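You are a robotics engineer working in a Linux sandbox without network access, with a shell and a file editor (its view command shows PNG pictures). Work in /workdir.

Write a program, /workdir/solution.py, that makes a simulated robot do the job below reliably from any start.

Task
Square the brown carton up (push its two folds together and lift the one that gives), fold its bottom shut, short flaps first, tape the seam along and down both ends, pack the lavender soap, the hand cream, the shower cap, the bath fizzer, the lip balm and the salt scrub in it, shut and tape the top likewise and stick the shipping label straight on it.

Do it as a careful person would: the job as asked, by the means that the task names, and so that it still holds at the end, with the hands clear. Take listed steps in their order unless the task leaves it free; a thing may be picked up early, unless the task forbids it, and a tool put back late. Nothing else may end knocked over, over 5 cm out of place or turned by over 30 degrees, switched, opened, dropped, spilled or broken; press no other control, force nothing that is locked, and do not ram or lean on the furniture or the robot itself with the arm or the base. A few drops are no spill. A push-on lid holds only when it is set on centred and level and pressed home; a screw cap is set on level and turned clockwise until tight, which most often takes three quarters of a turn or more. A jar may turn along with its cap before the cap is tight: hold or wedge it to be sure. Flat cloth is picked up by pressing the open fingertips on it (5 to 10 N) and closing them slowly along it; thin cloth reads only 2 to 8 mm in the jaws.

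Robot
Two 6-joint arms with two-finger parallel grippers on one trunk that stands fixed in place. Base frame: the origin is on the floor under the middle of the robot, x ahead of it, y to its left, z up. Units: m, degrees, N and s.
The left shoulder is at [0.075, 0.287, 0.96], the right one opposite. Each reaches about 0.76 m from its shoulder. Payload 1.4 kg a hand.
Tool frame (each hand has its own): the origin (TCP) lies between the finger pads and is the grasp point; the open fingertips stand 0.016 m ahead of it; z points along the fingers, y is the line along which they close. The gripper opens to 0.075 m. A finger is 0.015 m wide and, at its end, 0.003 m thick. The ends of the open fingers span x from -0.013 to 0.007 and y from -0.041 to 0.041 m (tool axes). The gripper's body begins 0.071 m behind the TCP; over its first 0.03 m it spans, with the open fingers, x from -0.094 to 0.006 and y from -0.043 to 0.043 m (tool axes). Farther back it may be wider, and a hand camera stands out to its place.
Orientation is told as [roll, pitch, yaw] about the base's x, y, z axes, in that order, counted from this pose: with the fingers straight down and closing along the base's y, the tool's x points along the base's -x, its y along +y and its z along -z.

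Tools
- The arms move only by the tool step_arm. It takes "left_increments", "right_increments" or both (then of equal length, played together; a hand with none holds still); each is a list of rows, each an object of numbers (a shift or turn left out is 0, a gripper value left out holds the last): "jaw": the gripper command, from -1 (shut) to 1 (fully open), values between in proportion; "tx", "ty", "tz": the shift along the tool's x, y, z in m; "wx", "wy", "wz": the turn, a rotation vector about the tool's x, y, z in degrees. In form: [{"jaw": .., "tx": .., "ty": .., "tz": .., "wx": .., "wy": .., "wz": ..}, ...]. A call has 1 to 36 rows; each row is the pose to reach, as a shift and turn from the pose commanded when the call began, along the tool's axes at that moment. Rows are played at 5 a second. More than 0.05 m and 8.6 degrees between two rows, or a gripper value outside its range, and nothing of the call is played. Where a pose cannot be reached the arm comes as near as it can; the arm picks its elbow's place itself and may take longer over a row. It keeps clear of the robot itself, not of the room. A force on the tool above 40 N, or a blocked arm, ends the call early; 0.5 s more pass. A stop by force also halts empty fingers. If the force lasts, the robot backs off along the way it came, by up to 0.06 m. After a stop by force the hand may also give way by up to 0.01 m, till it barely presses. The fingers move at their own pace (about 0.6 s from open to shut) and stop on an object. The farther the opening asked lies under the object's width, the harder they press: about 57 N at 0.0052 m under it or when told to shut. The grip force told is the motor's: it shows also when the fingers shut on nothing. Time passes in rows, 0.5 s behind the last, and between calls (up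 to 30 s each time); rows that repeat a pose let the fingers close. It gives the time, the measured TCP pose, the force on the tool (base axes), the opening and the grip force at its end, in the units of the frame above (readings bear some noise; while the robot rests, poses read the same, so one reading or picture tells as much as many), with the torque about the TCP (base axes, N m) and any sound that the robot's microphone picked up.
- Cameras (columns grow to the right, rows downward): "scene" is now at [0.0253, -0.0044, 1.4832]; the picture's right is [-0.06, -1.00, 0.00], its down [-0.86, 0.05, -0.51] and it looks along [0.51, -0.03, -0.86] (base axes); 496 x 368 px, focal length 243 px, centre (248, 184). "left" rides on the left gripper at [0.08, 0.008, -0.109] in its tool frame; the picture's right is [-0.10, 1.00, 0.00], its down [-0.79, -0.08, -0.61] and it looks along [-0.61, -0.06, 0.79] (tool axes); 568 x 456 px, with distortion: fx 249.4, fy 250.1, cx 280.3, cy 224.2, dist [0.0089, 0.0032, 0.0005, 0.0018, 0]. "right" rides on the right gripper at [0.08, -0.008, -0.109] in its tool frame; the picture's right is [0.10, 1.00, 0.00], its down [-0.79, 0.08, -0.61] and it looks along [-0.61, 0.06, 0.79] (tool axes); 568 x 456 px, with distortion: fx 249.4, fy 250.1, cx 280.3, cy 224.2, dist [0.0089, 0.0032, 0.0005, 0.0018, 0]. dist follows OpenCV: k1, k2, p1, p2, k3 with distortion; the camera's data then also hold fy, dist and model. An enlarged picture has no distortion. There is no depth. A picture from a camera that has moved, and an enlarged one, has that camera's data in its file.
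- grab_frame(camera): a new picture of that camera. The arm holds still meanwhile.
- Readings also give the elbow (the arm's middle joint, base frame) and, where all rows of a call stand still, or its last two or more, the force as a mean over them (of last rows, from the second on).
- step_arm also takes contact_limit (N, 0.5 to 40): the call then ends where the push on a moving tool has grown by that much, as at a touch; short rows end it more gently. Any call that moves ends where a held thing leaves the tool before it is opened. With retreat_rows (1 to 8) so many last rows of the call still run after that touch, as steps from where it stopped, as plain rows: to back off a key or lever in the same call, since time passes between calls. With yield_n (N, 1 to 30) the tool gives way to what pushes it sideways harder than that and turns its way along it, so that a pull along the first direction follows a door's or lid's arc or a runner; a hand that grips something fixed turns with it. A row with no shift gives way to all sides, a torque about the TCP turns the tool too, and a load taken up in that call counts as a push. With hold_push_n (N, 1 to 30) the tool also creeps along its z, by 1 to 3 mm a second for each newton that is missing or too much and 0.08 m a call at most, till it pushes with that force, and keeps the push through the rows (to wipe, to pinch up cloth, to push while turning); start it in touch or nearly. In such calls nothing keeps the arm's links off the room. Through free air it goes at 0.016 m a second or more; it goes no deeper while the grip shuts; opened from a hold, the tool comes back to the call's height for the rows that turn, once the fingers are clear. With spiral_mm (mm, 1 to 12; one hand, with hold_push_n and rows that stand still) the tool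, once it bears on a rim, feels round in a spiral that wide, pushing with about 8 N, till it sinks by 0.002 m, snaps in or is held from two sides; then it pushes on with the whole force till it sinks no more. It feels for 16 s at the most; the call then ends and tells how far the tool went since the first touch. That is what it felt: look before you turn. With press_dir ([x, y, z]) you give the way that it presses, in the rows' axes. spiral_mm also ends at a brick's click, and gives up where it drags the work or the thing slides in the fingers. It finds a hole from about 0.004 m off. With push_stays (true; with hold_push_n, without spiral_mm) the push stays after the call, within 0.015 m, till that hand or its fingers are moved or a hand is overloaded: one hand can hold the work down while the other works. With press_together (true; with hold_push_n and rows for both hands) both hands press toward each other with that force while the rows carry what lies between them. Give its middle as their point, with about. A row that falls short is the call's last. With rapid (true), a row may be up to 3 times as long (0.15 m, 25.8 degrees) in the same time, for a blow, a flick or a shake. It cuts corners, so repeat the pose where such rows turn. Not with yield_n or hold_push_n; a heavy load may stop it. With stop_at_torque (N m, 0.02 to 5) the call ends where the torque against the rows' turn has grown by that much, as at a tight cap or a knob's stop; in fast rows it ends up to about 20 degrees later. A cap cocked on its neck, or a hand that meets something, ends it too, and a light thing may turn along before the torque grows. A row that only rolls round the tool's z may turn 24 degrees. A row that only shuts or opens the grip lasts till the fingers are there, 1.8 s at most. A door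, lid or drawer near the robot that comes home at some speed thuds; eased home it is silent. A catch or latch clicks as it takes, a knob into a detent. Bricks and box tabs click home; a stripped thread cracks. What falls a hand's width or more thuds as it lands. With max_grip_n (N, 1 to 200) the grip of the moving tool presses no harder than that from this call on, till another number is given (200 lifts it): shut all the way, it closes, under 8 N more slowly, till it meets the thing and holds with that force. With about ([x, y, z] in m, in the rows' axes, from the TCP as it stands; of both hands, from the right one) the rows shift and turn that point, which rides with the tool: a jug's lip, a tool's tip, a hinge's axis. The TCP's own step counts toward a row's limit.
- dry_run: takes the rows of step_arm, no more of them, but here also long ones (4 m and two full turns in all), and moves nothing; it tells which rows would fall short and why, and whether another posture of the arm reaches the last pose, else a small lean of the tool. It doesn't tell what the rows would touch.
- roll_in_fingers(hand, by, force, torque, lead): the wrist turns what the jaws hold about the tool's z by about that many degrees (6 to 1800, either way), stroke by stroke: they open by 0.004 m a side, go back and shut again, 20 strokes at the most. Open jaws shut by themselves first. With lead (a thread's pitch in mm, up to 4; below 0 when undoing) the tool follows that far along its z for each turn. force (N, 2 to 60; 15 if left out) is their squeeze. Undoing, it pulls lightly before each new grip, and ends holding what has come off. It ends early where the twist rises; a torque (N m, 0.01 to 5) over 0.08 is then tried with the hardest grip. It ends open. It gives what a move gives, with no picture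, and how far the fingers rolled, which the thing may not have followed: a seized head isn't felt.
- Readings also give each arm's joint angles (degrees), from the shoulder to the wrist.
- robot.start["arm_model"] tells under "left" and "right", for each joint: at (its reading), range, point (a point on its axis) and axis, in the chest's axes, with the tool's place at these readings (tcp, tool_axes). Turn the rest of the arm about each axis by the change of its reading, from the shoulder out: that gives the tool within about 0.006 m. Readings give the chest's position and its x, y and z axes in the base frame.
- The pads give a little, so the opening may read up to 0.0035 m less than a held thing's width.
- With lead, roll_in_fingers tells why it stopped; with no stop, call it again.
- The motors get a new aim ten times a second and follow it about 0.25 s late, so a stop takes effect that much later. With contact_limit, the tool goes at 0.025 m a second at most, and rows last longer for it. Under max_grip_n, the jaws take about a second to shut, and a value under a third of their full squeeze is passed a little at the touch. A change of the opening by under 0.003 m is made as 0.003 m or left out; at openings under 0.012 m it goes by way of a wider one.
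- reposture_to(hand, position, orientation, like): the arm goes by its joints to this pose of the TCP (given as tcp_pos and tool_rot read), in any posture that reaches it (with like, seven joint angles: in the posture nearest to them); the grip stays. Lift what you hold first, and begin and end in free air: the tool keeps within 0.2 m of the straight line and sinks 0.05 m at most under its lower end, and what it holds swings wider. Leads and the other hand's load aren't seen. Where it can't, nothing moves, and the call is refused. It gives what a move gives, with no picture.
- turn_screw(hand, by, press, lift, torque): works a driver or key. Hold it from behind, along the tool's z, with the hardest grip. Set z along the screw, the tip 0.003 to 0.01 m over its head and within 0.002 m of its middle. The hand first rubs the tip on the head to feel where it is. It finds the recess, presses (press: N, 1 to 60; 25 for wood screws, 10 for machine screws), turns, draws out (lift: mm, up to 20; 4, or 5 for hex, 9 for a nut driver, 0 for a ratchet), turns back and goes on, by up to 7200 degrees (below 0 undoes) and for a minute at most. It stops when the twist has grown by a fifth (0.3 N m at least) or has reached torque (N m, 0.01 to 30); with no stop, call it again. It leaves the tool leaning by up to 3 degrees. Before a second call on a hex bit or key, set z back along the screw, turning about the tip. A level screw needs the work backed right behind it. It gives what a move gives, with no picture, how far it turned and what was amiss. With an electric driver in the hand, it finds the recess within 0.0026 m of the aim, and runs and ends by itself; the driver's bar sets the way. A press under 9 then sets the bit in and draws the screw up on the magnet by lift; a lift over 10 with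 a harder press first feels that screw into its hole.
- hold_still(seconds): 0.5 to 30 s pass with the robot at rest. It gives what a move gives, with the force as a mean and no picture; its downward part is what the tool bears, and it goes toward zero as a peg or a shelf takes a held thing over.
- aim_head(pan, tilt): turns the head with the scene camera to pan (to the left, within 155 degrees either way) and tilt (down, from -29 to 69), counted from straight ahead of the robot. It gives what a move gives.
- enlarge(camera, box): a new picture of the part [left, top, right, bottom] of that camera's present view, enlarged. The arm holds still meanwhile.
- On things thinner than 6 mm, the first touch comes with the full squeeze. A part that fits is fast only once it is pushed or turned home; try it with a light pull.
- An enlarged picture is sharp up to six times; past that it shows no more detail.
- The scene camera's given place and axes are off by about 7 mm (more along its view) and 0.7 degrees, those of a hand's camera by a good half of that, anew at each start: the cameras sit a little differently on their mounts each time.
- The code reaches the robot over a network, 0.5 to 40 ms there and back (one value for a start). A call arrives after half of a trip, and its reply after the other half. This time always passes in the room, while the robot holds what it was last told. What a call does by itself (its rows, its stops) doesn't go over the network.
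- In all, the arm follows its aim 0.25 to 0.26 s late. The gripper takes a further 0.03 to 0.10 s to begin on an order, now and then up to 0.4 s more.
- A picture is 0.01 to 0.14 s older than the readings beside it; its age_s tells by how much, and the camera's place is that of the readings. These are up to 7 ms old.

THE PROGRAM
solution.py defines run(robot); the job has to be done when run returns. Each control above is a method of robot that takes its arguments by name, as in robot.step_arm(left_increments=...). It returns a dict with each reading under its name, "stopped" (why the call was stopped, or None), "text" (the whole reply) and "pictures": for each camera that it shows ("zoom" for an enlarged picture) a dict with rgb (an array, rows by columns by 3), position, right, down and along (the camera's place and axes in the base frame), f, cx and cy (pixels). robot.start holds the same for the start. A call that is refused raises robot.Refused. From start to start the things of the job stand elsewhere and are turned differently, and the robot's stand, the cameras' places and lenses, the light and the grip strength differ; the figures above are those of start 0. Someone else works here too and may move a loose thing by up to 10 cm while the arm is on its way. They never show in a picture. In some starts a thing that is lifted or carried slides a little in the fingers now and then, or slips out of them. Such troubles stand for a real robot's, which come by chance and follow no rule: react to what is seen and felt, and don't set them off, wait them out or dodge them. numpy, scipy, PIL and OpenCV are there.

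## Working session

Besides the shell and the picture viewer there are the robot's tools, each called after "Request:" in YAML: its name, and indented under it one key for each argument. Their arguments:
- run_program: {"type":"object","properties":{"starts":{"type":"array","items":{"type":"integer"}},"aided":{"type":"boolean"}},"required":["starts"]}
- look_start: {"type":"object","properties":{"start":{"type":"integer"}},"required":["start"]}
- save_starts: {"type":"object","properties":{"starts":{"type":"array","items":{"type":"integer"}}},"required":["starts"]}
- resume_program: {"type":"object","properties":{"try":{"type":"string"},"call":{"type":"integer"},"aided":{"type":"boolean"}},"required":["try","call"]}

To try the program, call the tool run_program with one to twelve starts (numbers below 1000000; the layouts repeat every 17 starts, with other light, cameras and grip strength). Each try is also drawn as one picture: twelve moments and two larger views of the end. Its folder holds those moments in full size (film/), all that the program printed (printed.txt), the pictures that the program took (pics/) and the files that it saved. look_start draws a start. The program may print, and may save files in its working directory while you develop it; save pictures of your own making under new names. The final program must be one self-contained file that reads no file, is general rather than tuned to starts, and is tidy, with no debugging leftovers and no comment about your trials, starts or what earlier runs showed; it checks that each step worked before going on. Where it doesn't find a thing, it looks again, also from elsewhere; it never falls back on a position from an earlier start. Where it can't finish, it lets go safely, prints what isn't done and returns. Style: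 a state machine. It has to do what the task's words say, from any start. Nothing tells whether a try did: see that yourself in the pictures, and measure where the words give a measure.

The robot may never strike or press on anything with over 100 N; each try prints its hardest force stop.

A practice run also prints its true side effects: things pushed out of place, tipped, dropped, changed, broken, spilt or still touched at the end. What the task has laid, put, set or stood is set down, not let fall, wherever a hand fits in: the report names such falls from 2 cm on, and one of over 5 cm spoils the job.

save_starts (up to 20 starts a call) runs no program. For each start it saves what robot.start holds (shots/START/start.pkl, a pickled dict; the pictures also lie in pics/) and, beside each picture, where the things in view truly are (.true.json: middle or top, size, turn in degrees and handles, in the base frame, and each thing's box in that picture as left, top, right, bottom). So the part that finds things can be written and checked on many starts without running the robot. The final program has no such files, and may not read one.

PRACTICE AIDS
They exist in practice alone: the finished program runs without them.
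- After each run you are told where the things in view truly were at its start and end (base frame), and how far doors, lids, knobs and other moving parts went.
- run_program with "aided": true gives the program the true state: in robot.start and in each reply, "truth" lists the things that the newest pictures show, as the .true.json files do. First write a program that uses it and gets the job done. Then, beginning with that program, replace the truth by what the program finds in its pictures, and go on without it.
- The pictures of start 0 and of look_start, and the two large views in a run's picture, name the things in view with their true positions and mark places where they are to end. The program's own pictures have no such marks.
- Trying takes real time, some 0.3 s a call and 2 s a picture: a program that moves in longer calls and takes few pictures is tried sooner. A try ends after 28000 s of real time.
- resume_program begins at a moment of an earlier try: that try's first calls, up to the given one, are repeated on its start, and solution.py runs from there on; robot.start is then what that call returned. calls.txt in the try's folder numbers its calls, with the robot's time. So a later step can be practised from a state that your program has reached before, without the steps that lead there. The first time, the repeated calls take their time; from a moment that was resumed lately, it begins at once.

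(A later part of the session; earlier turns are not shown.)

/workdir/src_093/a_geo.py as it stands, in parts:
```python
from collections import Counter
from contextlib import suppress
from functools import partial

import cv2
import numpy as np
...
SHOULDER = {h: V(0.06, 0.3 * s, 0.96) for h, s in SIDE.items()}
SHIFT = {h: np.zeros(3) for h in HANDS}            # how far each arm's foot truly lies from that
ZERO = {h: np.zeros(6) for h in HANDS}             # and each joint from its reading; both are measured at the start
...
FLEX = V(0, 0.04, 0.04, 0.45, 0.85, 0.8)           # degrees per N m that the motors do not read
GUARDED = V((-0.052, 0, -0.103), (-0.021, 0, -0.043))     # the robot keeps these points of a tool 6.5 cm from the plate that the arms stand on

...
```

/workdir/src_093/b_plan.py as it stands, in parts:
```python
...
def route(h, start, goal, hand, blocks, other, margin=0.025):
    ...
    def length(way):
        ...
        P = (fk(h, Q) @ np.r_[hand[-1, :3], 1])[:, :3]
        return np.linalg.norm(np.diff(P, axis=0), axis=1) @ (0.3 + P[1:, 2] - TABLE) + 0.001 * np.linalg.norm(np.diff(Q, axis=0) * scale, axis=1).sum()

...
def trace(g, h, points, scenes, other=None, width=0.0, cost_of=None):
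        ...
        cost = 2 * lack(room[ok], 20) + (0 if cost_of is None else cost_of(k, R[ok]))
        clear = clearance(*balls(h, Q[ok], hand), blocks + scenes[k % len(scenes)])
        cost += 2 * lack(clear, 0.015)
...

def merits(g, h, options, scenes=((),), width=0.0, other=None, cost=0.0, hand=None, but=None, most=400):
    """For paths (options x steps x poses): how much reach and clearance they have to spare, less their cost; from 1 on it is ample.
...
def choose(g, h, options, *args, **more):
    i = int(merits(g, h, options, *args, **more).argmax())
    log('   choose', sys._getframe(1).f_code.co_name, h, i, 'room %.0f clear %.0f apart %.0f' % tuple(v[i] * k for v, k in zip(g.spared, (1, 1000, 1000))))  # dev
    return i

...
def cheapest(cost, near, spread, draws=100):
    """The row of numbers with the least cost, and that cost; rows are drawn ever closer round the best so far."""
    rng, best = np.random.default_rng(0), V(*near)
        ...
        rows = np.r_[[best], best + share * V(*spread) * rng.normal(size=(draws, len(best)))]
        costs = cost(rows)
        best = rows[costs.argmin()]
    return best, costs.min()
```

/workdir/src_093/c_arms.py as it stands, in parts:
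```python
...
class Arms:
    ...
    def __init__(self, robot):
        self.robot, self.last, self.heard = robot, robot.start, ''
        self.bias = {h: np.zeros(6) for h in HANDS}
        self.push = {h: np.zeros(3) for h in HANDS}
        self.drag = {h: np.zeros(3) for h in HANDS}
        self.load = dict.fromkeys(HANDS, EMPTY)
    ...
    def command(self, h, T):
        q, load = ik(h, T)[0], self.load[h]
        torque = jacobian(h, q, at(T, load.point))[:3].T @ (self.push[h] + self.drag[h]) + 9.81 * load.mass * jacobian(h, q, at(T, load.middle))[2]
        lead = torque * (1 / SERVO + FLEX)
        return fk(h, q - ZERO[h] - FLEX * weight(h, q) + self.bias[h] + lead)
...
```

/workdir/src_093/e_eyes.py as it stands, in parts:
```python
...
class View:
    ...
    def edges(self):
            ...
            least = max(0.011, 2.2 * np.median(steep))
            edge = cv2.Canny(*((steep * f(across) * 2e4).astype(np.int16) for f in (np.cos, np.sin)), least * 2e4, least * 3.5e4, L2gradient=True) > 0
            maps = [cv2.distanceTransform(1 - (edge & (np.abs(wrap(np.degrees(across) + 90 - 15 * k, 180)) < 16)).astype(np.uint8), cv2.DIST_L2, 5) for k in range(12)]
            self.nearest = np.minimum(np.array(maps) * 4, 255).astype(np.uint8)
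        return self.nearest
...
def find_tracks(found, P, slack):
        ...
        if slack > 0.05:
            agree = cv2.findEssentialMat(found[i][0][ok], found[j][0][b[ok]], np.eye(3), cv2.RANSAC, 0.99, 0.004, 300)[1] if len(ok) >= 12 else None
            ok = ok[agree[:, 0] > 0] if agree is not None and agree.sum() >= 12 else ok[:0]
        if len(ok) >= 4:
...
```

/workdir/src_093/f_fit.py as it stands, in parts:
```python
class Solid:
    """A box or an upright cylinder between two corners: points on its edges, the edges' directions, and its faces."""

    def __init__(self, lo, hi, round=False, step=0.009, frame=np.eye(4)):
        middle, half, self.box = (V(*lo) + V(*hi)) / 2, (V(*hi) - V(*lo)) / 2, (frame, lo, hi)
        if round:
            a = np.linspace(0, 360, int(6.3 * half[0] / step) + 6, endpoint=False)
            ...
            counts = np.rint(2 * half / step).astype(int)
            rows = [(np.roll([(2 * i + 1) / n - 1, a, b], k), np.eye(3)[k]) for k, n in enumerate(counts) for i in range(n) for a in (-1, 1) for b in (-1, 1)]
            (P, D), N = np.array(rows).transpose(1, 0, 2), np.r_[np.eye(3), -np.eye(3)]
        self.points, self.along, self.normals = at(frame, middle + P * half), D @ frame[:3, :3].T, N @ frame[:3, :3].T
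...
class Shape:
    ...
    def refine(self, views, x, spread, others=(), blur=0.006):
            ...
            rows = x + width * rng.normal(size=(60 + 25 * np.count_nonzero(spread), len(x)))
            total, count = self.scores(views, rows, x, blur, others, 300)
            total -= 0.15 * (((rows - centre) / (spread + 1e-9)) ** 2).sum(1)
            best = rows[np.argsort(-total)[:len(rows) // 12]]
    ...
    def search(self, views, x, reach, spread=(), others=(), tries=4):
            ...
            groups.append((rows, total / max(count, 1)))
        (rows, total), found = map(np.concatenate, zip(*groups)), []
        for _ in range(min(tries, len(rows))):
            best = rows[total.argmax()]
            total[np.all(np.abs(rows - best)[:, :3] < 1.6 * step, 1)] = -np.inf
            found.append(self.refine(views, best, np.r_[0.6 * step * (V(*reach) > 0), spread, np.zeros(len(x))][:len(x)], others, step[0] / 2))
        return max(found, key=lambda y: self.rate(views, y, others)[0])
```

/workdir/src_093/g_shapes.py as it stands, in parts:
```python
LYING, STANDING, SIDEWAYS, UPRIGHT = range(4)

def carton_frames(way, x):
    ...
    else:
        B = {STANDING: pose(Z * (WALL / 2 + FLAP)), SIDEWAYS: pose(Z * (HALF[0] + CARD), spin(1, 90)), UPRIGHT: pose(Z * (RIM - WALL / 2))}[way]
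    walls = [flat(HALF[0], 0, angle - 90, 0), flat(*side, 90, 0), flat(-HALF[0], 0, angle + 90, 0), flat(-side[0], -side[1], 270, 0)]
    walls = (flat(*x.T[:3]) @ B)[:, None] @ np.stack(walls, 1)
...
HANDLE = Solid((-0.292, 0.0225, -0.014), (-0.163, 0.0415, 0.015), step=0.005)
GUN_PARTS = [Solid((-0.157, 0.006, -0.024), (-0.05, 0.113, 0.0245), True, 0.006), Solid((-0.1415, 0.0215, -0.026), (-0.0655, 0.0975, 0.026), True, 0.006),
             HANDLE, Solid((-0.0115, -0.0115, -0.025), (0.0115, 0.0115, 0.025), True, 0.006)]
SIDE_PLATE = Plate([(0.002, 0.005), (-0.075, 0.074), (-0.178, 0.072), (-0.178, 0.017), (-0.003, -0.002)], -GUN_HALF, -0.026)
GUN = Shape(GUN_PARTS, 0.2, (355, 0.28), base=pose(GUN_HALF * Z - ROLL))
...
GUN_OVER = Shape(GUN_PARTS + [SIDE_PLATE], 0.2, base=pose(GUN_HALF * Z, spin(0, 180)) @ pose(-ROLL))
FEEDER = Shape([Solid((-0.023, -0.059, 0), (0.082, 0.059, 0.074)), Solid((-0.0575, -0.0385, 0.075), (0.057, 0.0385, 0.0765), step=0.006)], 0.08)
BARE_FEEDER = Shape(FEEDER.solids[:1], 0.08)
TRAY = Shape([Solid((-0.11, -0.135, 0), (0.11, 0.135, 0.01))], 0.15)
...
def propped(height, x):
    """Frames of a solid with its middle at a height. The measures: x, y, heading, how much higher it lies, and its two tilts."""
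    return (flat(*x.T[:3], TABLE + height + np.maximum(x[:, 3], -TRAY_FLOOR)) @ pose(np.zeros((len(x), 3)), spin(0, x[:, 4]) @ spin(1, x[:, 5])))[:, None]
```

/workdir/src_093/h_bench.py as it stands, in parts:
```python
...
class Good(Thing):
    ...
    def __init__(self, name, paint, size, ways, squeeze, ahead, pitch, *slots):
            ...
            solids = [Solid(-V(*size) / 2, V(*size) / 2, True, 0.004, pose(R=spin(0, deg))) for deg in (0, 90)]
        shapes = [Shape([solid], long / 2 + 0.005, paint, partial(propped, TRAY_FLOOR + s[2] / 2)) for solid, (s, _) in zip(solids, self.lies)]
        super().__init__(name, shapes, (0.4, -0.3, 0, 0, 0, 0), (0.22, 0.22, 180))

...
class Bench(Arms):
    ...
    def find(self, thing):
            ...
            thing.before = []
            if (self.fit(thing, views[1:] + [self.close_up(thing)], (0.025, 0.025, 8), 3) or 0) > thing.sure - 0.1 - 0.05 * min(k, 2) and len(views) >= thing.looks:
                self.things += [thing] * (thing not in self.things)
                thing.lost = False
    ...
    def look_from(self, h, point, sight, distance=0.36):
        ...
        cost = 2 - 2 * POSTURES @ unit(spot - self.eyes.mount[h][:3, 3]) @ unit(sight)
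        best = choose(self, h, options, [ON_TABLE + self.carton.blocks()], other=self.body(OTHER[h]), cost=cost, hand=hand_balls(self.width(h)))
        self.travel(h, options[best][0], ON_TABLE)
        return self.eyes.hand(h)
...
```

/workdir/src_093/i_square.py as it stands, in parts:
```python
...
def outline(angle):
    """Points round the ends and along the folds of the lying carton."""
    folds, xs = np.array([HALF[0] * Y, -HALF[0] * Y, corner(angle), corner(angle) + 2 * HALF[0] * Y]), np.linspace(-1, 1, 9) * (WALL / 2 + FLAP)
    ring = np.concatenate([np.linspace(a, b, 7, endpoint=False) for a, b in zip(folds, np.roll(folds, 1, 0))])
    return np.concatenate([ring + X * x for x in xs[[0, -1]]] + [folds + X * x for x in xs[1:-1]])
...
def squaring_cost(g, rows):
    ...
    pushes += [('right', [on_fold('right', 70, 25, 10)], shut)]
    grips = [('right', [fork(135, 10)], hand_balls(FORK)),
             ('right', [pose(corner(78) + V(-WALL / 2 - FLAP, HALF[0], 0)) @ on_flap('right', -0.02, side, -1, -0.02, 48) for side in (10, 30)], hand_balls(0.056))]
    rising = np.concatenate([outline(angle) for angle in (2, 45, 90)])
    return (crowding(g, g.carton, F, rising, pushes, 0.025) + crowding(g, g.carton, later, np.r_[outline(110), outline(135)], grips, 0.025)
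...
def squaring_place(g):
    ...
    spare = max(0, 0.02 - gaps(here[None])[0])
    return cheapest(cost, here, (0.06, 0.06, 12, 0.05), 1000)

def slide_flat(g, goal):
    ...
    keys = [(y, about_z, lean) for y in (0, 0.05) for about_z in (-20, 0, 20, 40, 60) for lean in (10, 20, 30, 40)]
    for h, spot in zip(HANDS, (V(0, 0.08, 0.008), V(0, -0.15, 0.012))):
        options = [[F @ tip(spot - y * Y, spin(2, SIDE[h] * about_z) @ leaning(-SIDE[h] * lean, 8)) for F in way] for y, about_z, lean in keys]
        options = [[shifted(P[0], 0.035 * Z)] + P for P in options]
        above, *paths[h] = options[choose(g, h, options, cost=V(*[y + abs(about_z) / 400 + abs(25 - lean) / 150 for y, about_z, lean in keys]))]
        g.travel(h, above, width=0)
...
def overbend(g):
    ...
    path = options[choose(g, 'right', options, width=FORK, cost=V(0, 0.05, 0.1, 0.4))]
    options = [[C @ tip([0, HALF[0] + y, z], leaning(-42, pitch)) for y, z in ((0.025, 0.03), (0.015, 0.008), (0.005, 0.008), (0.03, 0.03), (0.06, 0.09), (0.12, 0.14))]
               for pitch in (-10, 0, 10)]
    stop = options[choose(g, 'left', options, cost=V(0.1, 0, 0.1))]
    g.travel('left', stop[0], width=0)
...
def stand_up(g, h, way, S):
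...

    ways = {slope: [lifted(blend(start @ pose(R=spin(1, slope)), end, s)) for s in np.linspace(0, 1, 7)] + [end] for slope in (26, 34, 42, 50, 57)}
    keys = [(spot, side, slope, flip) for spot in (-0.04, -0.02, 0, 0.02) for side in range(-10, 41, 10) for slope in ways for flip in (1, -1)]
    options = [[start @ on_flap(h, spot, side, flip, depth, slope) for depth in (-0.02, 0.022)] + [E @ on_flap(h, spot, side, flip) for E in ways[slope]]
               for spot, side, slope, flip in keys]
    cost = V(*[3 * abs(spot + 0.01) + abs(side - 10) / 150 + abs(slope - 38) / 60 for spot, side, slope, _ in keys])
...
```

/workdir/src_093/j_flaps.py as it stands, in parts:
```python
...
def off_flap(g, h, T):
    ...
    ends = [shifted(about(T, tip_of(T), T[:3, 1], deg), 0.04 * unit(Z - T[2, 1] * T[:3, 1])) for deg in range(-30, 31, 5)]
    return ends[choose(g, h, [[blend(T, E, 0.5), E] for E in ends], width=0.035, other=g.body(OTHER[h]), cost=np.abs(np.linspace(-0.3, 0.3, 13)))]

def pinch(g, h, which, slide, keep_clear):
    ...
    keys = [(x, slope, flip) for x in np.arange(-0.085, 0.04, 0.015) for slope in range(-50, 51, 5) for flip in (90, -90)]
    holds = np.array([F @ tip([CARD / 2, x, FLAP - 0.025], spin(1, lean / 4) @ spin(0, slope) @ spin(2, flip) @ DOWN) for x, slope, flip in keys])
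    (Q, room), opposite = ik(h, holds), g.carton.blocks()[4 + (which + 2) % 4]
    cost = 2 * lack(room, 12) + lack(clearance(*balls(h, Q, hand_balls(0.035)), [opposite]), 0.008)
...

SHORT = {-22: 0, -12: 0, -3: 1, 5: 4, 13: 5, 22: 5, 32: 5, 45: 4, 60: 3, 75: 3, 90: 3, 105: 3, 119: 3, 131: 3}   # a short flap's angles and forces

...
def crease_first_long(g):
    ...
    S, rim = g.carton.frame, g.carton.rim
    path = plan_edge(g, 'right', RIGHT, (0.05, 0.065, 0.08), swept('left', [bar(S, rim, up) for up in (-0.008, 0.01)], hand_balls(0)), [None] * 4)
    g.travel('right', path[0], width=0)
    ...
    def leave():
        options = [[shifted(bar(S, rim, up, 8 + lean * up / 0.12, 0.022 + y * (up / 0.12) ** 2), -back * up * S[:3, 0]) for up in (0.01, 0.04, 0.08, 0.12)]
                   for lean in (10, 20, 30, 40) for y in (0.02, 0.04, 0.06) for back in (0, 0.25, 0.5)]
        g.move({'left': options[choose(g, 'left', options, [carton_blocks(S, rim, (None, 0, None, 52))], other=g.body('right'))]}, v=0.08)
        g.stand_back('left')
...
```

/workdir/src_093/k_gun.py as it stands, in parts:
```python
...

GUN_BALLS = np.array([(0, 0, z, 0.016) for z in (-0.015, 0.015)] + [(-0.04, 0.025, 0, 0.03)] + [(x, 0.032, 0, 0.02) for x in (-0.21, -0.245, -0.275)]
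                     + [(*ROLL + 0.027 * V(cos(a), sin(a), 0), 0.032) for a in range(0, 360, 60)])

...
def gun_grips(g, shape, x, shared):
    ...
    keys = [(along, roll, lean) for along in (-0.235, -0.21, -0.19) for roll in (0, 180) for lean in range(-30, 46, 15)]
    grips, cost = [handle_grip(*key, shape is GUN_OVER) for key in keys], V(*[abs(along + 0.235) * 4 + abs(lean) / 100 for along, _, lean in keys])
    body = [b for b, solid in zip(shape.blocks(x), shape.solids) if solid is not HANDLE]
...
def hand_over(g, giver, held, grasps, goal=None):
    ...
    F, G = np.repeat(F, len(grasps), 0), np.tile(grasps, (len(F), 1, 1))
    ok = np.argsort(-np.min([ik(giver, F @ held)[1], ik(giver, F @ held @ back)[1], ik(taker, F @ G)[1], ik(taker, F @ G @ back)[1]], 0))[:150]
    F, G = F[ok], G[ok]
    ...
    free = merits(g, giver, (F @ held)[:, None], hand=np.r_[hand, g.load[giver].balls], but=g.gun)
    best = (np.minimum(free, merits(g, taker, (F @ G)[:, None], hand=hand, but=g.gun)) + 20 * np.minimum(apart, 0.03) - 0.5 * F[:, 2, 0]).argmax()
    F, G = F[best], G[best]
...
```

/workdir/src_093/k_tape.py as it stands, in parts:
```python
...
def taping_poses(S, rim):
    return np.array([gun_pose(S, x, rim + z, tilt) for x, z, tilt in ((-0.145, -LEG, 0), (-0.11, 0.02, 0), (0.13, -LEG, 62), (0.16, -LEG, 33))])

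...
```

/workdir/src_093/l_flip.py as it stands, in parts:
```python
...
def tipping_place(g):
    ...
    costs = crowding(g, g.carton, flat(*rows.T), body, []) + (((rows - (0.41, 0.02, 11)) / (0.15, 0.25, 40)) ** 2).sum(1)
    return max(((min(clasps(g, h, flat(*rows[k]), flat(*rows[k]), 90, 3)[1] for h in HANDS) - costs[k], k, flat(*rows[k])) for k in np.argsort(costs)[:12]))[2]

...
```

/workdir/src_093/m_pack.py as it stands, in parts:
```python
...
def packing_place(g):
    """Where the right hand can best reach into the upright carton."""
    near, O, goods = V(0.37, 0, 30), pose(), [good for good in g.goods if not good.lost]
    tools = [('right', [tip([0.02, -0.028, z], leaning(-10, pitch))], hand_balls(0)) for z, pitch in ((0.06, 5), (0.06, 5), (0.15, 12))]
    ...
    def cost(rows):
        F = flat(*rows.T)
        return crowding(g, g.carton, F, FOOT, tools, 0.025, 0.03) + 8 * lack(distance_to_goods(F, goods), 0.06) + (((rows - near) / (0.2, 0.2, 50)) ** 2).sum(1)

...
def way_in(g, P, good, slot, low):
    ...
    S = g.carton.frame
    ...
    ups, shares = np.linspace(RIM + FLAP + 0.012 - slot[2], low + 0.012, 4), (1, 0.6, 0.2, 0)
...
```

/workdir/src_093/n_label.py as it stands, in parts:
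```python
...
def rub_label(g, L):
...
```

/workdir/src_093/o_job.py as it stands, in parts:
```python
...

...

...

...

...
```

```bash
cd /workdir/src; export OMP_NUM_THREADS=1 OPENBLAS_NUM_THREADS=1; (python3 fake.py 0 v > /tmp/before0.txt 2>&1 & python3 fake.py 2 v > /tmp/before2.txt 2>&1; wait)
cat > /tmp/tidy.py <<'EOF'
exec(open('/tmp/ed.py').read())
sub('a_geo.py', 'from collections import Counter', '''"""Squares a flat carton up, shuts and tapes its bottom, turns it over, packs it, shuts and tapes its top, and labels it.

The robot first measures its own cameras and joints. It finds each thing by fitting its shape to the edges in the pictures,
and plans each grip and path for where the things are. The state machine at the end of the file, Job, ties the steps together.
Units are m, degrees and N; a pose is a 4 x 4 matrix."""

from collections import Counter''')
sub('a_geo.py', "GUARDED = V((-0.052, 0, -0.103), (-0.021, 0, -0.043))     # the robot keeps these points of a tool 6.5 cm from the plate that the arms stand on",
 "GUARDED = V((-0.052, 0, -0.103), (-0.021, 0, -0.043))     # points of a tool that the robot keeps 6.5 cm from its own mounting plate")
sub('b_plan.py', "        return np.linalg.norm(np.diff(P, axis=0), axis=1) @ (0.3 + P[1:, 2] - TABLE) + 0.001 * np.linalg.norm(np.diff(Q, axis=0) * scale, axis=1).sum()",
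"""        turning = np.linalg.norm(np.diff(Q, axis=0) * scale, axis=1).sum()
        return np.linalg.norm(np.diff(P, axis=0), axis=1) @ (0.3 + P[1:, 2] - TABLE) + 0.001 * turning""")
between('b_plan.py', "        clear = clearance(*balls(h, Q[ok], hand), blocks + scenes[k % len(scenes)])", "def merits", """        cost += 2 * lack(clearance(*balls(h, Q[ok], hand), blocks + scenes[k % len(scenes)]), 0.015)
        keep = np.argsort(cost)[:400]
        ok, cost, back = ok[keep], cost[keep], None
        if other is not None:
            cost += 3 * lack(clearance(*balls(h, Q[ok], hand), [], other), 0.035)
        if stages:
            move = np.degrees(2 * np.arccos(np.minimum(1, np.abs(quat[ok] @ quat[stages[-1][0]].T))))
            total = stages[-1][1] + move / 60 + 0.3 * (move / 20) ** 2
            back, cost = total.argmin(1), cost + total.min(1)
        stages.append((ok, cost, back, T[ok]))
    i, out = stages[-1][1].argmin(), []
    for _, _, back, T in stages[::-1]:
        out.append(T[i])
        i = i if back is None else back[i]
    log('   trace', h, round(stages[-1][1].min(), 1), *ik(h, np.array(out[::-1]))[1].round())  # dev
    return out[::-1]


""")
sub('b_plan.py', """    i = int(merits(g, h, options, *args, **more).argmax())
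    log('   choose', sys._getframe(1).f_code.co_name, h, i, 'room %.0f clear %.0f apart %.0f' % tuple(v[i] * k for v, k in zip(g.spared, (1, 1000, 1000))))  # dev
    return i""", """    \"\"\"The number of the best of the paths.\"\"\"
    i = int(merits(g, h, options, *args, **more).argmax())  # dev
    log('   choose', sys._getframe(1).f_code.co_name, h, i, 'room %.0f clear %.0f apart %.0f' % tuple(v[i] * k for v, k in zip(g.spared, (1, 1000, 1000))))  # dev
    return i  # dev
    return int(merits(g, h, options, *args, **more).argmax())""")
sub('c_arms.py', "        torque = jacobian(h, q, at(T, load.point))[:3].T @ (self.push[h] + self.drag[h]) + 9.81 * load.mass * jacobian(h, q, at(T, load.middle))[2]\n        lead = torque * (1 / SERVO + FLEX)",
"""        pushing = jacobian(h, q, at(T, load.point))[:3].T @ (self.push[h] + self.drag[h])
        carrying = 9.81 * load.mass * jacobian(h, q, at(T, load.middle))[2]
        lead = (pushing + carrying) * (1 / SERVO + FLEX)""")
sub('c_arms.py', "        self.robot, self.last, self.heard = robot, robot.start, ''\n", """        self.robot, self.last, self.heard = robot, robot.start, ''
        for h in HANDS:
            SHIFT[h], ZERO[h] = np.zeros(3), np.zeros(6)
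""")
sub('a_geo.py', "SHIFT = {h: np.zeros(3) for h in HANDS}            # how far", "SHIFT = {h: np.zeros(3) for h in HANDS}            # how far")
sub('e_eyes.py', """            edge = cv2.Canny(*((steep * f(across) * 2e4).astype(np.int16) for f in (np.cos, np.sin)), least * 2e4, least * 3.5e4, L2gradient=True) > 0
            maps = [cv2.distanceTransform(1 - (edge & (np.abs(wrap(np.degrees(across) + 90 - 15 * k, 180)) < 16)).astype(np.uint8), cv2.DIST_L2, 5) for k in range(12)]
""", """            slopes = [(steep * f(across) * 2e4).astype(np.int16) for f in (np.cos, np.sin)]
            edge = cv2.Canny(*slopes, least * 2e4, least * 3.5e4, L2gradient=True) > 0
            runs = [edge & (np.abs(wrap(np.degrees(across) + 90 - 15 * k, 180)) < 16) for k in range(12)]
            maps = [cv2.distanceTransform(1 - run.astype(np.uint8), cv2.DIST_L2, 5) for run in runs]
""")
sub('e_eyes.py', """            agree = cv2.findEssentialMat(found[i][0][ok], found[j][0][b[ok]], np.eye(3), cv2.RANSAC, 0.99, 0.004, 300)[1] if len(ok) >= 12 else None
""", """            matched = found[i][0][ok], found[j][0][b[ok]]
            agree = cv2.findEssentialMat(*matched, np.eye(3), cv2.RANSAC, 0.99, 0.004, 300)[1] if len(ok) >= 12 else None
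""")
sub('f_fit.py', "class Solid:", "# ---------------------------------------------- fitting shapes to pictures\n\nclass Solid:")
sub('f_fit.py', "round=False", "cylinder=False"); sub('f_fit.py', "        if round:", "        if cylinder:")
sub('f_fit.py', "np.eye(3)[k]) for k, n in enumerate(counts) for i in range(n) for a in (-1, 1) for b in (-1, 1)]", "np.eye(3)[k])\n                    for k, n in enumerate(counts) for i in range(n) for a in (-1, 1) for b in (-1, 1)]")
sub('f_fit.py', """        (rows, total), found = map(np.concatenate, zip(*groups)), []
""", """        (rows, total), found = map(np.concatenate, zip(*groups)), []
        spread = np.r_[0.6 * step * (V(*reach) > 0), spread, np.zeros(len(x))][:len(x)]
""")
sub('f_fit.py', "self.refine(views, best, np.r_[0.6 * step * (V(*reach) > 0), spread, np.zeros(len(x))][:len(x)], others, step[0] / 2)", "self.refine(views, best, spread, others, step[0] / 2)")
sub('g_shapes.py', "LYING, STANDING, SIDEWAYS, UPRIGHT = range(4)", "# ------------------------------------------------- the shapes of the things\n\nLYING, STANDING, SIDEWAYS, UPRIGHT = range(4)     # the carton: on a long wall, bottom up, on an end wall, top up")
sub('g_shapes.py', "spin(1, 90)), UPRIGHT: pose(Z * (RIM - WALL / 2))}[way]", "spin(1, 90)),\n             UPRIGHT: pose(Z * (RIM - WALL / 2))}[way]")
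sub('g_shapes.py', "True, 0.006), Solid((-0.1415, 0.0215, -0.026), (-0.0655, 0.0975, 0.026), True, 0.006),\n             HANDLE, ", "True, 0.006),\n             Solid((-0.1415, 0.0215, -0.026), (-0.0655, 0.0975, 0.026), True, 0.006),\n             HANDLE, ")
sub('g_shapes.py', "(0.082, 0.059, 0.074)), Solid(", "(0.082, 0.059, 0.074)),\n                Solid(")
sub('g_shapes.py', "    return (flat(*x.T[:3], TABLE + height + np.maximum(x[:, 3], -TRAY_FLOOR)) @ pose(np.zeros((len(x), 3)), spin(0, x[:, 4]) @ spin(1, x[:, 5])))[:, None]",
"""    tilts = pose(np.zeros((len(x), 3)), spin(0, x[:, 4]) @ spin(1, x[:, 5]))
    return (flat(*x.T[:3], TABLE + height + np.maximum(x[:, 3], -TRAY_FLOOR)) @ tilts)[:, None]""")
sub('h_bench.py', "TRAY_FLOOR + s[2] / 2)) for solid, (s, _) in zip(solids, self.lies)]", "TRAY_FLOOR + s[2] / 2))\n                  for solid, (s, _) in zip(solids, self.lies)]")
sub('h_bench.py', """            if (self.fit(thing, views[1:] + [self.close_up(thing)], (0.025, 0.025, 8), 3) or 0) > thing.sure - 0.1 - 0.05 * min(k, 2) and len(views) >= thing.looks:
""", """            mean = self.fit(thing, views[1:] + [self.close_up(thing)], (0.025, 0.025, 8), 3) or 0
            if mean > thing.sure - 0.1 - 0.05 * min(k, 2) and len(views) >= thing.looks:
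""")
sub('h_bench.py', """        best = choose(self, h, options, [ON_TABLE + self.carton.blocks()], other=self.body(OTHER[h]), cost=cost, hand=hand_balls(self.width(h)))
""", """        scene, hand = ON_TABLE + self.carton.blocks(), hand_balls(self.width(h))
        best = choose(self, h, options, [scene], other=self.body(OTHER[h]), cost=cost, hand=hand)
""")
sub('i_square.py', "    folds, xs = np.array([HALF[0] * Y, -HALF[0] * Y, corner(angle), corner(angle) + 2 * HALF[0] * Y]), np.linspace(-1, 1, 9) * (WALL / 2 + FLAP)\n",
 "    folds = np.array([HALF[0] * Y, -HALF[0] * Y, corner(angle), corner(angle) + 2 * HALF[0] * Y])\n    xs = np.linspace(-1, 1, 9) * (WALL / 2 + FLAP)\n")
sub('i_square.py', """    grips = [('right', [fork(135, 10)], hand_balls(FORK)),
             ('right', [pose(corner(78) + V(-WALL / 2 - FLAP, HALF[0], 0)) @ on_flap('right', -0.02, side, -1, -0.02, 48) for side in (10, 30)], hand_balls(0.056))]
""", """    edge = pose(corner(78) + V(-WALL / 2 - FLAP, HALF[0], 0))
    grips = [('right', [fork(135, 10)], hand_balls(FORK)),
             ('right', [edge @ on_flap('right', -0.02, side, -1, -0.02, 48) for side in (10, 30)], hand_balls(0.056))]
""")
sub('i_square.py', """    for h, spot in zip(HANDS, (V(0, 0.08, 0.008), V(0, -0.15, 0.012))):
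        options = [[F @ tip(spot - y * Y, spin(2, SIDE[h] * about_z) @ leaning(-SIDE[h] * lean, 8)) for F in way] for y, about_z, lean in keys]
""", """    cost = V(*[y + abs(about_z) / 400 + abs(25 - lean) / 150 for y, about_z, lean in keys])
    for h, spot in zip(HANDS, (V(0, 0.08, 0.008), V(0, -0.15, 0.012))):
        options = [[F @ tip(spot - y * Y, spin(2, SIDE[h] * about_z) @ leaning(-SIDE[h] * lean, 8)) for F in way]
                   for y, about_z, lean in keys]
""")
sub('i_square.py', "options[choose(g, h, options, cost=V(*[y + abs(about_z) / 400 + abs(25 - lean) / 150 for y, about_z, lean in keys]))]", "options[choose(g, h, options, cost=cost)]")
sub('i_square.py', """    options = [[C @ tip([0, HALF[0] + y, z], leaning(-42, pitch)) for y, z in ((0.025, 0.03), (0.015, 0.008), (0.005, 0.008), (0.03, 0.03), (0.06, 0.09), (0.12, 0.14))]
               for pitch in (-10, 0, 10)]
""", """    beside = (0.025, 0.03), (0.015, 0.008), (0.005, 0.008), (0.03, 0.03), (0.06, 0.09), (0.12, 0.14)
    options = [[C @ tip([0, HALF[0] + y, z], leaning(-42, pitch)) for y, z in beside] for pitch in (-10, 0, 10)]
""")
sub('i_square.py', "+ [end] for slope in (26, 34, 42, 50, 57)}", "+ [end]\n            for slope in (26, 34, 42, 50, 57)}")
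sub('i_square.py', "keys = [(spot, side, slope, flip) for spot in (-0.04, -0.02, 0, 0.02) for side in range(-10, 41, 10) for slope in ways for flip in (1, -1)]", "keys = list(product((-0.04, -0.02, 0, 0.02), range(-10, 41, 10), ways, (1, -1)))")
sub('a_geo.py', "from functools import partial\n", "from functools import partial\nfrom itertools import product\n")
sub('i_square.py', "for depth in (-0.02, 0.022)] + [E @ on_flap(h, spot, side, flip) for E in ways[slope]]\n               for spot, side, slope, flip in keys]", "for depth in (-0.02, 0.022)]\n               + [E @ on_flap(h, spot, side, flip) for E in ways[slope]] for spot, side, slope, flip in keys]")
sub('j_flaps.py', "    return ends[choose(g, h, [[blend(T, E, 0.5), E] for E in ends], width=0.035, other=g.body(OTHER[h]), cost=np.abs(np.linspace(-0.3, 0.3, 13)))]",
"""    options = [[blend(T, E, 0.5), E] for E in ends]
    return ends[choose(g, h, options, width=0.035, other=g.body(OTHER[h]), cost=np.abs(np.linspace(-0.3, 0.3, 13)))]""")
sub('j_flaps.py', "@ spin(2, flip) @ DOWN) for x, slope, flip in keys])", "@ spin(2, flip) @ DOWN)\n                      for x, slope, flip in keys])")
sub('j_flaps.py', "SHORT = {-22: 0, -12: 0, -3: 1, 5: 4, 13: 5, 22: 5, 32: 5, 45: 4, 60: 3, 75: 3, 90: 3, 105: 3, 119: 3, 131: 3}   # a short flap's angles and forces",
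 "# A short flap's angles, and the force at each.\nSHORT = {-22: 0, -12: 0, -3: 1, 5: 4, 13: 5, 22: 5, 32: 5, 45: 4, 60: 3, 75: 3, 90: 3, 105: 3, 119: 3, 131: 3}")
sub('j_flaps.py', "    path = plan_edge(g, 'right', RIGHT, (0.05, 0.065, 0.08), swept('left', [bar(S, rim, up) for up in (-0.008, 0.01)], hand_balls(0)), [None] * 4)",
"""    holder = swept('left', [bar(S, rim, up) for up in (-0.008, 0.01)], hand_balls(0))
    path = plan_edge(g, 'right', RIGHT, (0.05, 0.065, 0.08), holder, [None] * 4)""")
sub('j_flaps.py', """-back * up * S[:3, 0]) for up in (0.01, 0.04, 0.08, 0.12)]
                   for lean in""", """-back * up * S[:3, 0])
                    for up in (0.01, 0.04, 0.08, 0.12)]
                   for lean in""")
sub('k_gun.py', "+ [(-0.04, 0.025, 0, 0.03)] + [(x, 0.032", "+ [(-0.04, 0.025, 0, 0.03)]\n                     + [(x, 0.032")
sub('k_gun.py', "    grips, cost = [handle_grip(*key, shape is GUN_OVER) for key in keys], V(*[abs(along + 0.235) * 4 + abs(lean) / 100 for along, _, lean in keys])",
"    grips = [handle_grip(*key, shape is GUN_OVER) for key in keys]\n    cost = V(*[abs(along + 0.235) * 4 + abs(lean) / 100 for along, _, lean in keys])")
sub('k_gun.py', "    ok = np.argsort(-np.min([ik(giver, F @ held)[1], ik(giver, F @ held @ back)[1], ik(taker, F @ G)[1], ik(taker, F @ G @ back)[1]], 0))[:150]",
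"    room = np.min([ik(h, F @ grasp @ off)[1] for h, grasp in ((giver, held), (taker, G)) for off in (pose(), back)], 0)\n    ok = np.argsort(-room)[:150]")
sub('k_gun.py', "    best = (np.minimum(free, merits(g, taker, (F @ G)[:, None], hand=hand, but=g.gun)) + 20 * np.minimum(apart, 0.03) - 0.5 * F[:, 2, 0]).argmax()",
"    free = np.minimum(free, merits(g, taker, (F @ G)[:, None], hand=hand, but=g.gun))\n    best = (free + 20 * np.minimum(apart, 0.03) - 0.5 * F[:, 2, 0]).argmax()")
sub('k_tape.py', "    return np.array([gun_pose(S, x, rim + z, tilt) for x, z, tilt in ((-0.145, -LEG, 0), (-0.11, 0.02, 0), (0.13, -LEG, 62), (0.16, -LEG, 33))])",
"    places = (-0.145, -LEG, 0), (-0.11, 0.02, 0), (0.13, -LEG, 62), (0.16, -LEG, 33)\n    return np.array([gun_pose(S, x, rim + z, tilt) for x, z, tilt in places])")
sub('l_flip.py', "    return max(((min(clasps(g, h, flat(*rows[k]), flat(*rows[k]), 90, 3)[1] for h in HANDS) - costs[k], k, flat(*rows[k])) for k in np.argsort(costs)[:12]))[2]",
"""    places = [(flat(*rows[k]), costs[k]) for k in np.argsort(costs)[:12]]
    return max(places, key=lambda place: min(clasps(g, h, place[0], place[0], 90, 3)[1] for h in HANDS) - place[1])[0]""")
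sub('m_pack.py', "        return crowding(g, g.carton, F, FOOT, tools, 0.025, 0.03) + 8 * lack(distance_to_goods(F, goods), 0.06) + (((rows - near) / (0.2, 0.2, 50)) ** 2).sum(1)",
"        return (crowding(g, g.carton, F, FOOT, tools, 0.025, 0.03) + 8 * lack(distance_to_goods(F, goods), 0.06)\n                + (((rows - near) / (0.2, 0.2, 50)) ** 2).sum(1))")
sub('m_pack.py', "    walls = [block(S @ flat(0, 0, 90 * k, 0), (HALF[k % 2], -0.09 - 0.03 * (k % 2), 0), (HALF[k % 2] + 0.02, 0.09 + 0.03 * (k % 2), RIM + FLAP)) for k in range(4)]",
"    walls = [block(S @ flat(0, 0, 90 * k, 0), (HALF[k % 2], -half, 0), (HALF[k % 2] + 0.02, half, RIM + FLAP))\n             for k, half in enumerate((0.09, 0.12) * 2)]")
sub('n_label.py', "(0.045, 0.015, -0.015, -0.05)] for way in", "(0.045, 0.015, -0.015, -0.05)]\n               for way in")
between('o_job.py', "    STEPS = {", "    TRIES", """    STEPS = {'calibrate': 'measuring the cameras and arms',
             'survey': 'finding the things',
             'lay_out': 'making room round the carton',
             'square': 'squaring the carton up',
             'overbend': 'bending its walls square',
             'stand': 'standing it on end',
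             'ready_gun': 'laying the tape gun ready',
             'near_flap': 'folding the first short flap',
             'far_flap': 'folding the second short flap',
             'bring_back': 'bringing the carton back within reach',
             'right_flap': 'folding the first long flap',
             'left_flap': 'folding the second long flap',
             'tape': 'taping the seam',
             'tip_over': 'tipping the carton over',
             'set_upright': 'setting it upright',
             'make_room': 'making room beside the carton',
             'pack': 'packing',
             'peel': 'peeling the label off its feeder',
             'label': 'laying the label on',
             'rub': 'rubbing the label down',
             'tidy': 'putting the tape gun back'}
""")
sub('o_job.py', "not gun_lies_at(g, self.gun_spot), 'tip_over': carton.way == STANDING and carton.taped,\n                   'set_upright'", "not gun_lies_at(g, self.gun_spot),\n                   'tip_over': carton.way == STANDING and carton.taped, 'set_upright'")
between('o_job.py', "    def run(self):", "    def recover", """    def run(self):
        while state := self.state():
            self.g.enter(self, state)  # dev
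            print(f'{self.g.last["t"]:.0f} s: {self.STEPS[state]}')
            occasion = state, self.g.carton.way == UPRIGHT, len(self.g.goods)
            self.retry = self.failures[occasion]
            if not self.attempt(getattr(self, state)):
                log('TROUBLE', state); self.g.show()  # dev
                self.failures[occasion] += 1
                if self.g.strict: return  # dev
                self.recover()
                if self.failures[occasion] >= self.TRIES:
                    self.left_over.append(f'{self.STEPS[state]}, and all that comes after it')
                    break
        print(f'Not done: {"; ".join(self.left_over)}.' if self.left_over else 'The job is done.')

    @staticmethod
    def attempt(step, *args):
        \"\"\"Tells whether a step has worked. No error of any kind may end the program while a hand holds or presses something.\"\"\"
        try:
            step(*args)
        except Exception as trouble:
            print(f'Trouble: {trouble}')
            log('trouble', step.__name__, repr(trouble), '' if isinstance(trouble, Trouble) else __import__('traceback').format_exc())  # dev
            return False
        return True

""")
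between('o_job.py', "        for step, h in ((g.let_go", "    def see_carton", """        for step, h in ((g.let_go, 'left'), (g.let_go, 'right'), (g.park, 'right'), (g.park, 'left')):
            if not self.attempt(step, h):
                self.attempt(step, h)
        for thing in sorted(g.things, key=lambda thing: thing.lost):
            if not self.attempt(g.review, thing):
                self.attempt(g.review, thing)

""")
sub('o_job.py', "self.g, self.done, self.failures = g, set(), Counter()", "self.g, self.done, self.left_over, self.failures = g, set(), [], Counter()")
sub('o_job.py', "            print(f'Not done: the label is {askew:.0f} degrees askew.')", "            self.left_over.append(f'getting the label straight (it is {askew:.0f} degrees askew)')")
EOF
python3 /tmp/tidy.py && (python3 fake.py 0 v > /tmp/after0.txt 2>&1 & python3 fake.py 2 v > /tmp/after2.txt 2>&1; wait); for k in 0 2; do diff <(grep -v -E 'trace|^0 s:' /tmp/before$k.txt) <(grep -v -E 'trace|^0 s:' /tmp/after$k.txt) | cut -c1-200 | head; done; tail -5 /tmp/after0.txt /tmp/after2.txt | cut -c1-200
```

```text
141c141
< --- 0 robot 836s cpu 26s high 1.08
---
> --- 0 robot 836s cpu 25s high 1.08
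141c141
< --- 2 robot 854s cpu 28s high 1.08
---
> --- 2 robot 854s cpu 27s high 1.08tail: option used in invalid context -- 5
```

```bash
cd /workdir; python3 src/fin.py /tmp/final.py; cat > dev/lint.py <<'EOF'
import ast, sys, builtins, symtable, re, collections
src = open(sys.argv[1]).read(); tree = ast.parse(src)
top = symtable.symtable(src, 'f', 'exec'); defined = {s.get_name() for s in top.get_symbols() if s.is_assigned() or s.is_imported() or s.is_namespace()}
used = set()
def walk(t, path=''):
    for s in t.get_symbols():
        if s.is_referenced() and (s.is_global() or t is top):
            used.add(s.get_name())
            if s.get_name() not in defined and not hasattr(builtins, s.get_name()): print('undefined', path, s.get_name())
    for c in t.get_children(): walk(c, path + '.' + c.get_name())
walk(top)
print('unused globals', defined - used)
for f in ast.walk(tree):
    if isinstance(f, ast.FunctionDef):
        st = {n.id for n in ast.walk(f) if isinstance(n, ast.Name) and isinstance(n.ctx, ast.Store)} | {a.arg for a in f.args.args}
        ld = {n.id for n in ast.walk(f) if isinstance(n, ast.Name) and isinstance(n.ctx, ast.Load)}
        if st - ld - {'_', 'self'}: print('unused local', f.name, st - ld - {'_', 'self'})
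attrs_l = {n.attr for n in ast.walk(tree) if isinstance(n, ast.Attribute) and isinstance(n.ctx, ast.Load)}
attrs_s = {n.attr for n in ast.walk(tree) if isinstance(n, ast.Attribute) and isinstance(n.ctx, ast.Store)}
meth = {m.name for c in ast.walk(tree) if isinstance(c, ast.ClassDef) for m in c.body if isinstance(m, ast.FunctionDef)}
cl = {n.id for c in ast.walk(tree) if isinstance(c, ast.ClassDef) for m in c.body if isinstance(m, ast.Assign) for n in ast.walk(m) if isinstance(n, ast.Name) and isinstance(n.ctx, ast.Store)}
print('unused attrs', attrs_s - attrs_l, 'methods', meth - attrs_l - {'__init__'}, 'class', cl - attrs_l)
own = {n.attr for n in ast.walk(tree) if isinstance(n, ast.Attribute) and isinstance(n.value, ast.Name) and n.value.id in ('g', 'self')}
print('unknown on g/self', own - attrs_s - meth - cl)
print('longest', max(map(len, src.split('\n'))), 'lines', src.count('\n'))
EOF
python3 dev/lint.py /tmp/final.py; grep -n -i -E 'dev|pickle|open\(|log\(|start [0-9]|trial|earlier run' /tmp/final.py | cut -c1-160
```

```text
unused globals {'run', 'PANELS'}
unused local packing_place {'O'}
unused local refine {'count'}
unused local lay_out {'cost'}
unused attrs set() methods {'make_room', 'near_flap', 'pack', 'far_flap', 'set_upright', 'tip_over', 'peel', 'bring_back', 'overbend', 'stand', 'lay_out', 'label', 'square', 'tidy', 'right_flap', 'tape', 'left_flap', 'rub', 'ready_gun'} class {'z', 'y'}
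unknown on g/self set()
longest 140 lines 2705
670:            fine = cv2.resize(np.log(self.rgb.astype(np.float32) + 25), None, fx=2, fy=2, interpolation=cv2.INTER_CUBIC)
```

```bash
cd /workdir; cat > /tmp/t2.py <<'EOF'
exec(open('/tmp/ed.py').read())
sub('m_pack.py', "near, O, goods = V(0.37, 0, 30), pose(), [good", "near, goods = V(0.37, 0, 30), [good")
sub('f_fit.py', "            total, count = self.scores(views, rows, x, blur, others, 300)\n", "            total = self.scores(views, rows, x, blur, others, 300)[0]\n")
sub('o_job.py', "        goal, cost = squaring_place(g)\n", "        goal = squaring_place(g)\n")
sub('o_job.py', "'->', goal, cost)  # dev", "'->', goal)  # dev")
sub('i_square.py', "return cheapest(cost, here, (0.06, 0.06, 12, 0.05), 1000)", "return cheapest(cost, here, (0.06, 0.06, 12, 0.05), 1000)[0]")
EOF
python3 /tmp/t2.py; grep -n "cheapest(" src/[a-z]_*.py | cut -c1-150
```

```text
src/b_plan.py:172:def cheapest(cost, near, spread, draws=100):
src/i_square.py:81:    return cheapest(cost, here, (0.06, 0.06, 12, 0.05), 1000)[0]
src/k_gun.py:32:    return cheapest(cost, near, (0.04, 0.03, 10))[0]
src/k_tape.py:36:    return flat(*cheapest(cost, near, (0.025, 0.035, 5))[0])
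src/m_pack.py:27:    return flat(*cheapest(cost, near, (0.035, 0.035, 10))[0])
src/m_pack.py:87:    good.lay(cheapest(cost, near, (0.06, 0.06, 25))[0])
```

```bash
cd /workdir; cat > /tmp/t2.py <<'EOF'
exec(open('/tmp/ed.py').read())
sub('b_plan.py', "The row of numbers with the least cost, and that cost; rows", "The row of numbers with the least cost; rows")
sub('b_plan.py', "        costs = cost(rows)\n        best = rows[costs.argmin()]\n    return best, costs.min()", "        best = rows[cost(rows).argmin()]\n    return best")
sub('i_square.py', "1000)[0]", "1000)")
sub('k_gun.py', "(0.04, 0.03, 10))[0]", "(0.04, 0.03, 10))")
sub('k_tape.py', "(0.025, 0.035, 5))[0])", "(0.025, 0.035, 5)))")
sub('m_pack.py', "(0.035, 0.035, 10))[0])", "(0.035, 0.035, 10)))")
sub('m_pack.py', "(0.06, 0.06, 25))[0])", "(0.06, 0.06, 25)))")
EOF
python3 /tmp/t2.py; cd src; export OMP_NUM_THREADS=1 OPENBLAS_NUM_THREADS=1; (python3 fake.py 0 v > /tmp/after0.txt 2>&1 & python3 fake.py 15 v > /tmp/after15.txt 2>&1; wait); diff <(grep -v -E 'trace|^0 s:' /tmp/before0.txt) <(grep -v -E 'trace|^0 s:' /tmp/after0.txt) | cut -c1-200 | head; tail -n 5 /tmp/after15.txt | cut -c1-200; cd ..; python3 src/fin.py; python3 dev/lint.py solution.py | head -3; python3 -c "
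import solution; print(solution.run)"; head -30 solution.py; tail -20 solution.py; cp solution.py dev/final_094.py; cp -r src src_094
```

```text
2c2
<    lay out [ 0.478  0.149 21.   ] (np.float64(0.12), np.float64(20.079631161690582)) -> [0.417  0.1786 0.151  0.0781] 0.2787272585137112
---
>    lay out [ 0.478  0.149 21.   ] (np.float64(0.12), np.float64(20.079631161690582)) -> [0.417  0.1786 0.151  0.0781]
6c6
<    lay out [0.417  0.1786 0.151 ] (np.float64(0.075), np.float64(0.11819475509935315)) -> [0.415  0.1772 0.0122 0.0786] 0.11249977835332435
---
>    lay out [0.417  0.1786 0.151 ] (np.float64(0.075), np.float64(0.11819475509935315)) -> [0.415  0.1772 0.0122 0.0786]
141c141
< --- 0 robot 836s cpu 26s high 1.08
   move gun 361 522 -48 -> 349 526 2 2 1.15
The job is done.
--- 15 robot 866s cpu 26s high 1.08
    tip_over: l clear 4@travel:carry/label feeder «lf.swing({h: way}, width=None if width i»
    pack^: r clear 3@pick/bath fizzer «grip('right', 0, rows=7, force=good.sque»
unused globals {'run', 'PANELS'}
unused attrs set() methods {'label', 'near_flap', 'rub', 'stand', 'set_upright', 'tip_over', 'tidy', 'square', 'left_flap', 'right_flap', 'make_room', 'peel', 'pack', 'far_flap', 'overbend', 'tape', 'ready_gun', 'lay_out', 'bring_back'} class {'z', 'y'}
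unknown on g/self set()
<function run at 0x7f48bcaa68e0>
"""Squares a flat carton up, shuts and tapes its bottom, turns it over, packs it, shuts and tapes its top, and labels it.

The robot first measures its own cameras and joints. It finds each thing by fitting its shape to the edges in the pictures,
and plans each grip and path for where the things are. The state machine at the end of the file, Job, ties the steps together.
Units are m, degrees and N; a pose is a 4 x 4 matrix."""

from collections import Counter
from contextlib import suppress
from functools import partial
from itertools import product

import cv2
import numpy as np
from scipy import sparse
from scipy.sparse.csgraph import connected_components
from scipy.spatial.transform import Rotation

# ---------------------------------------------------------------- geometry

X, Y, Z = np.eye(3)
DOWN = np.diag([-1.0, 1, -1])
TABLE = 0.74


class Trouble(Exception):
    """A step did not work."""


def V(*a):
    return np.array(a, float)
        if L is None:
            raise Trouble('the label is not seen on the carton')
        return L

    def rub(self):
        rub_label(self.g, self.see_label())
        askew = gap(self.see_label(), self.g.carton.frame)[1]
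        if askew > 5:
            self.left_over.append(f'getting the label straight (it is {askew:.0f} degrees askew)')
        self.done.add('rub')

    def tidy(self):
        move_gun(self.g, self.gun_home)
        for h in HANDS:
            self.g.park(h)
        self.done.add('tidy')


def run(robot):
    Job(Bench(robot)).run()
```

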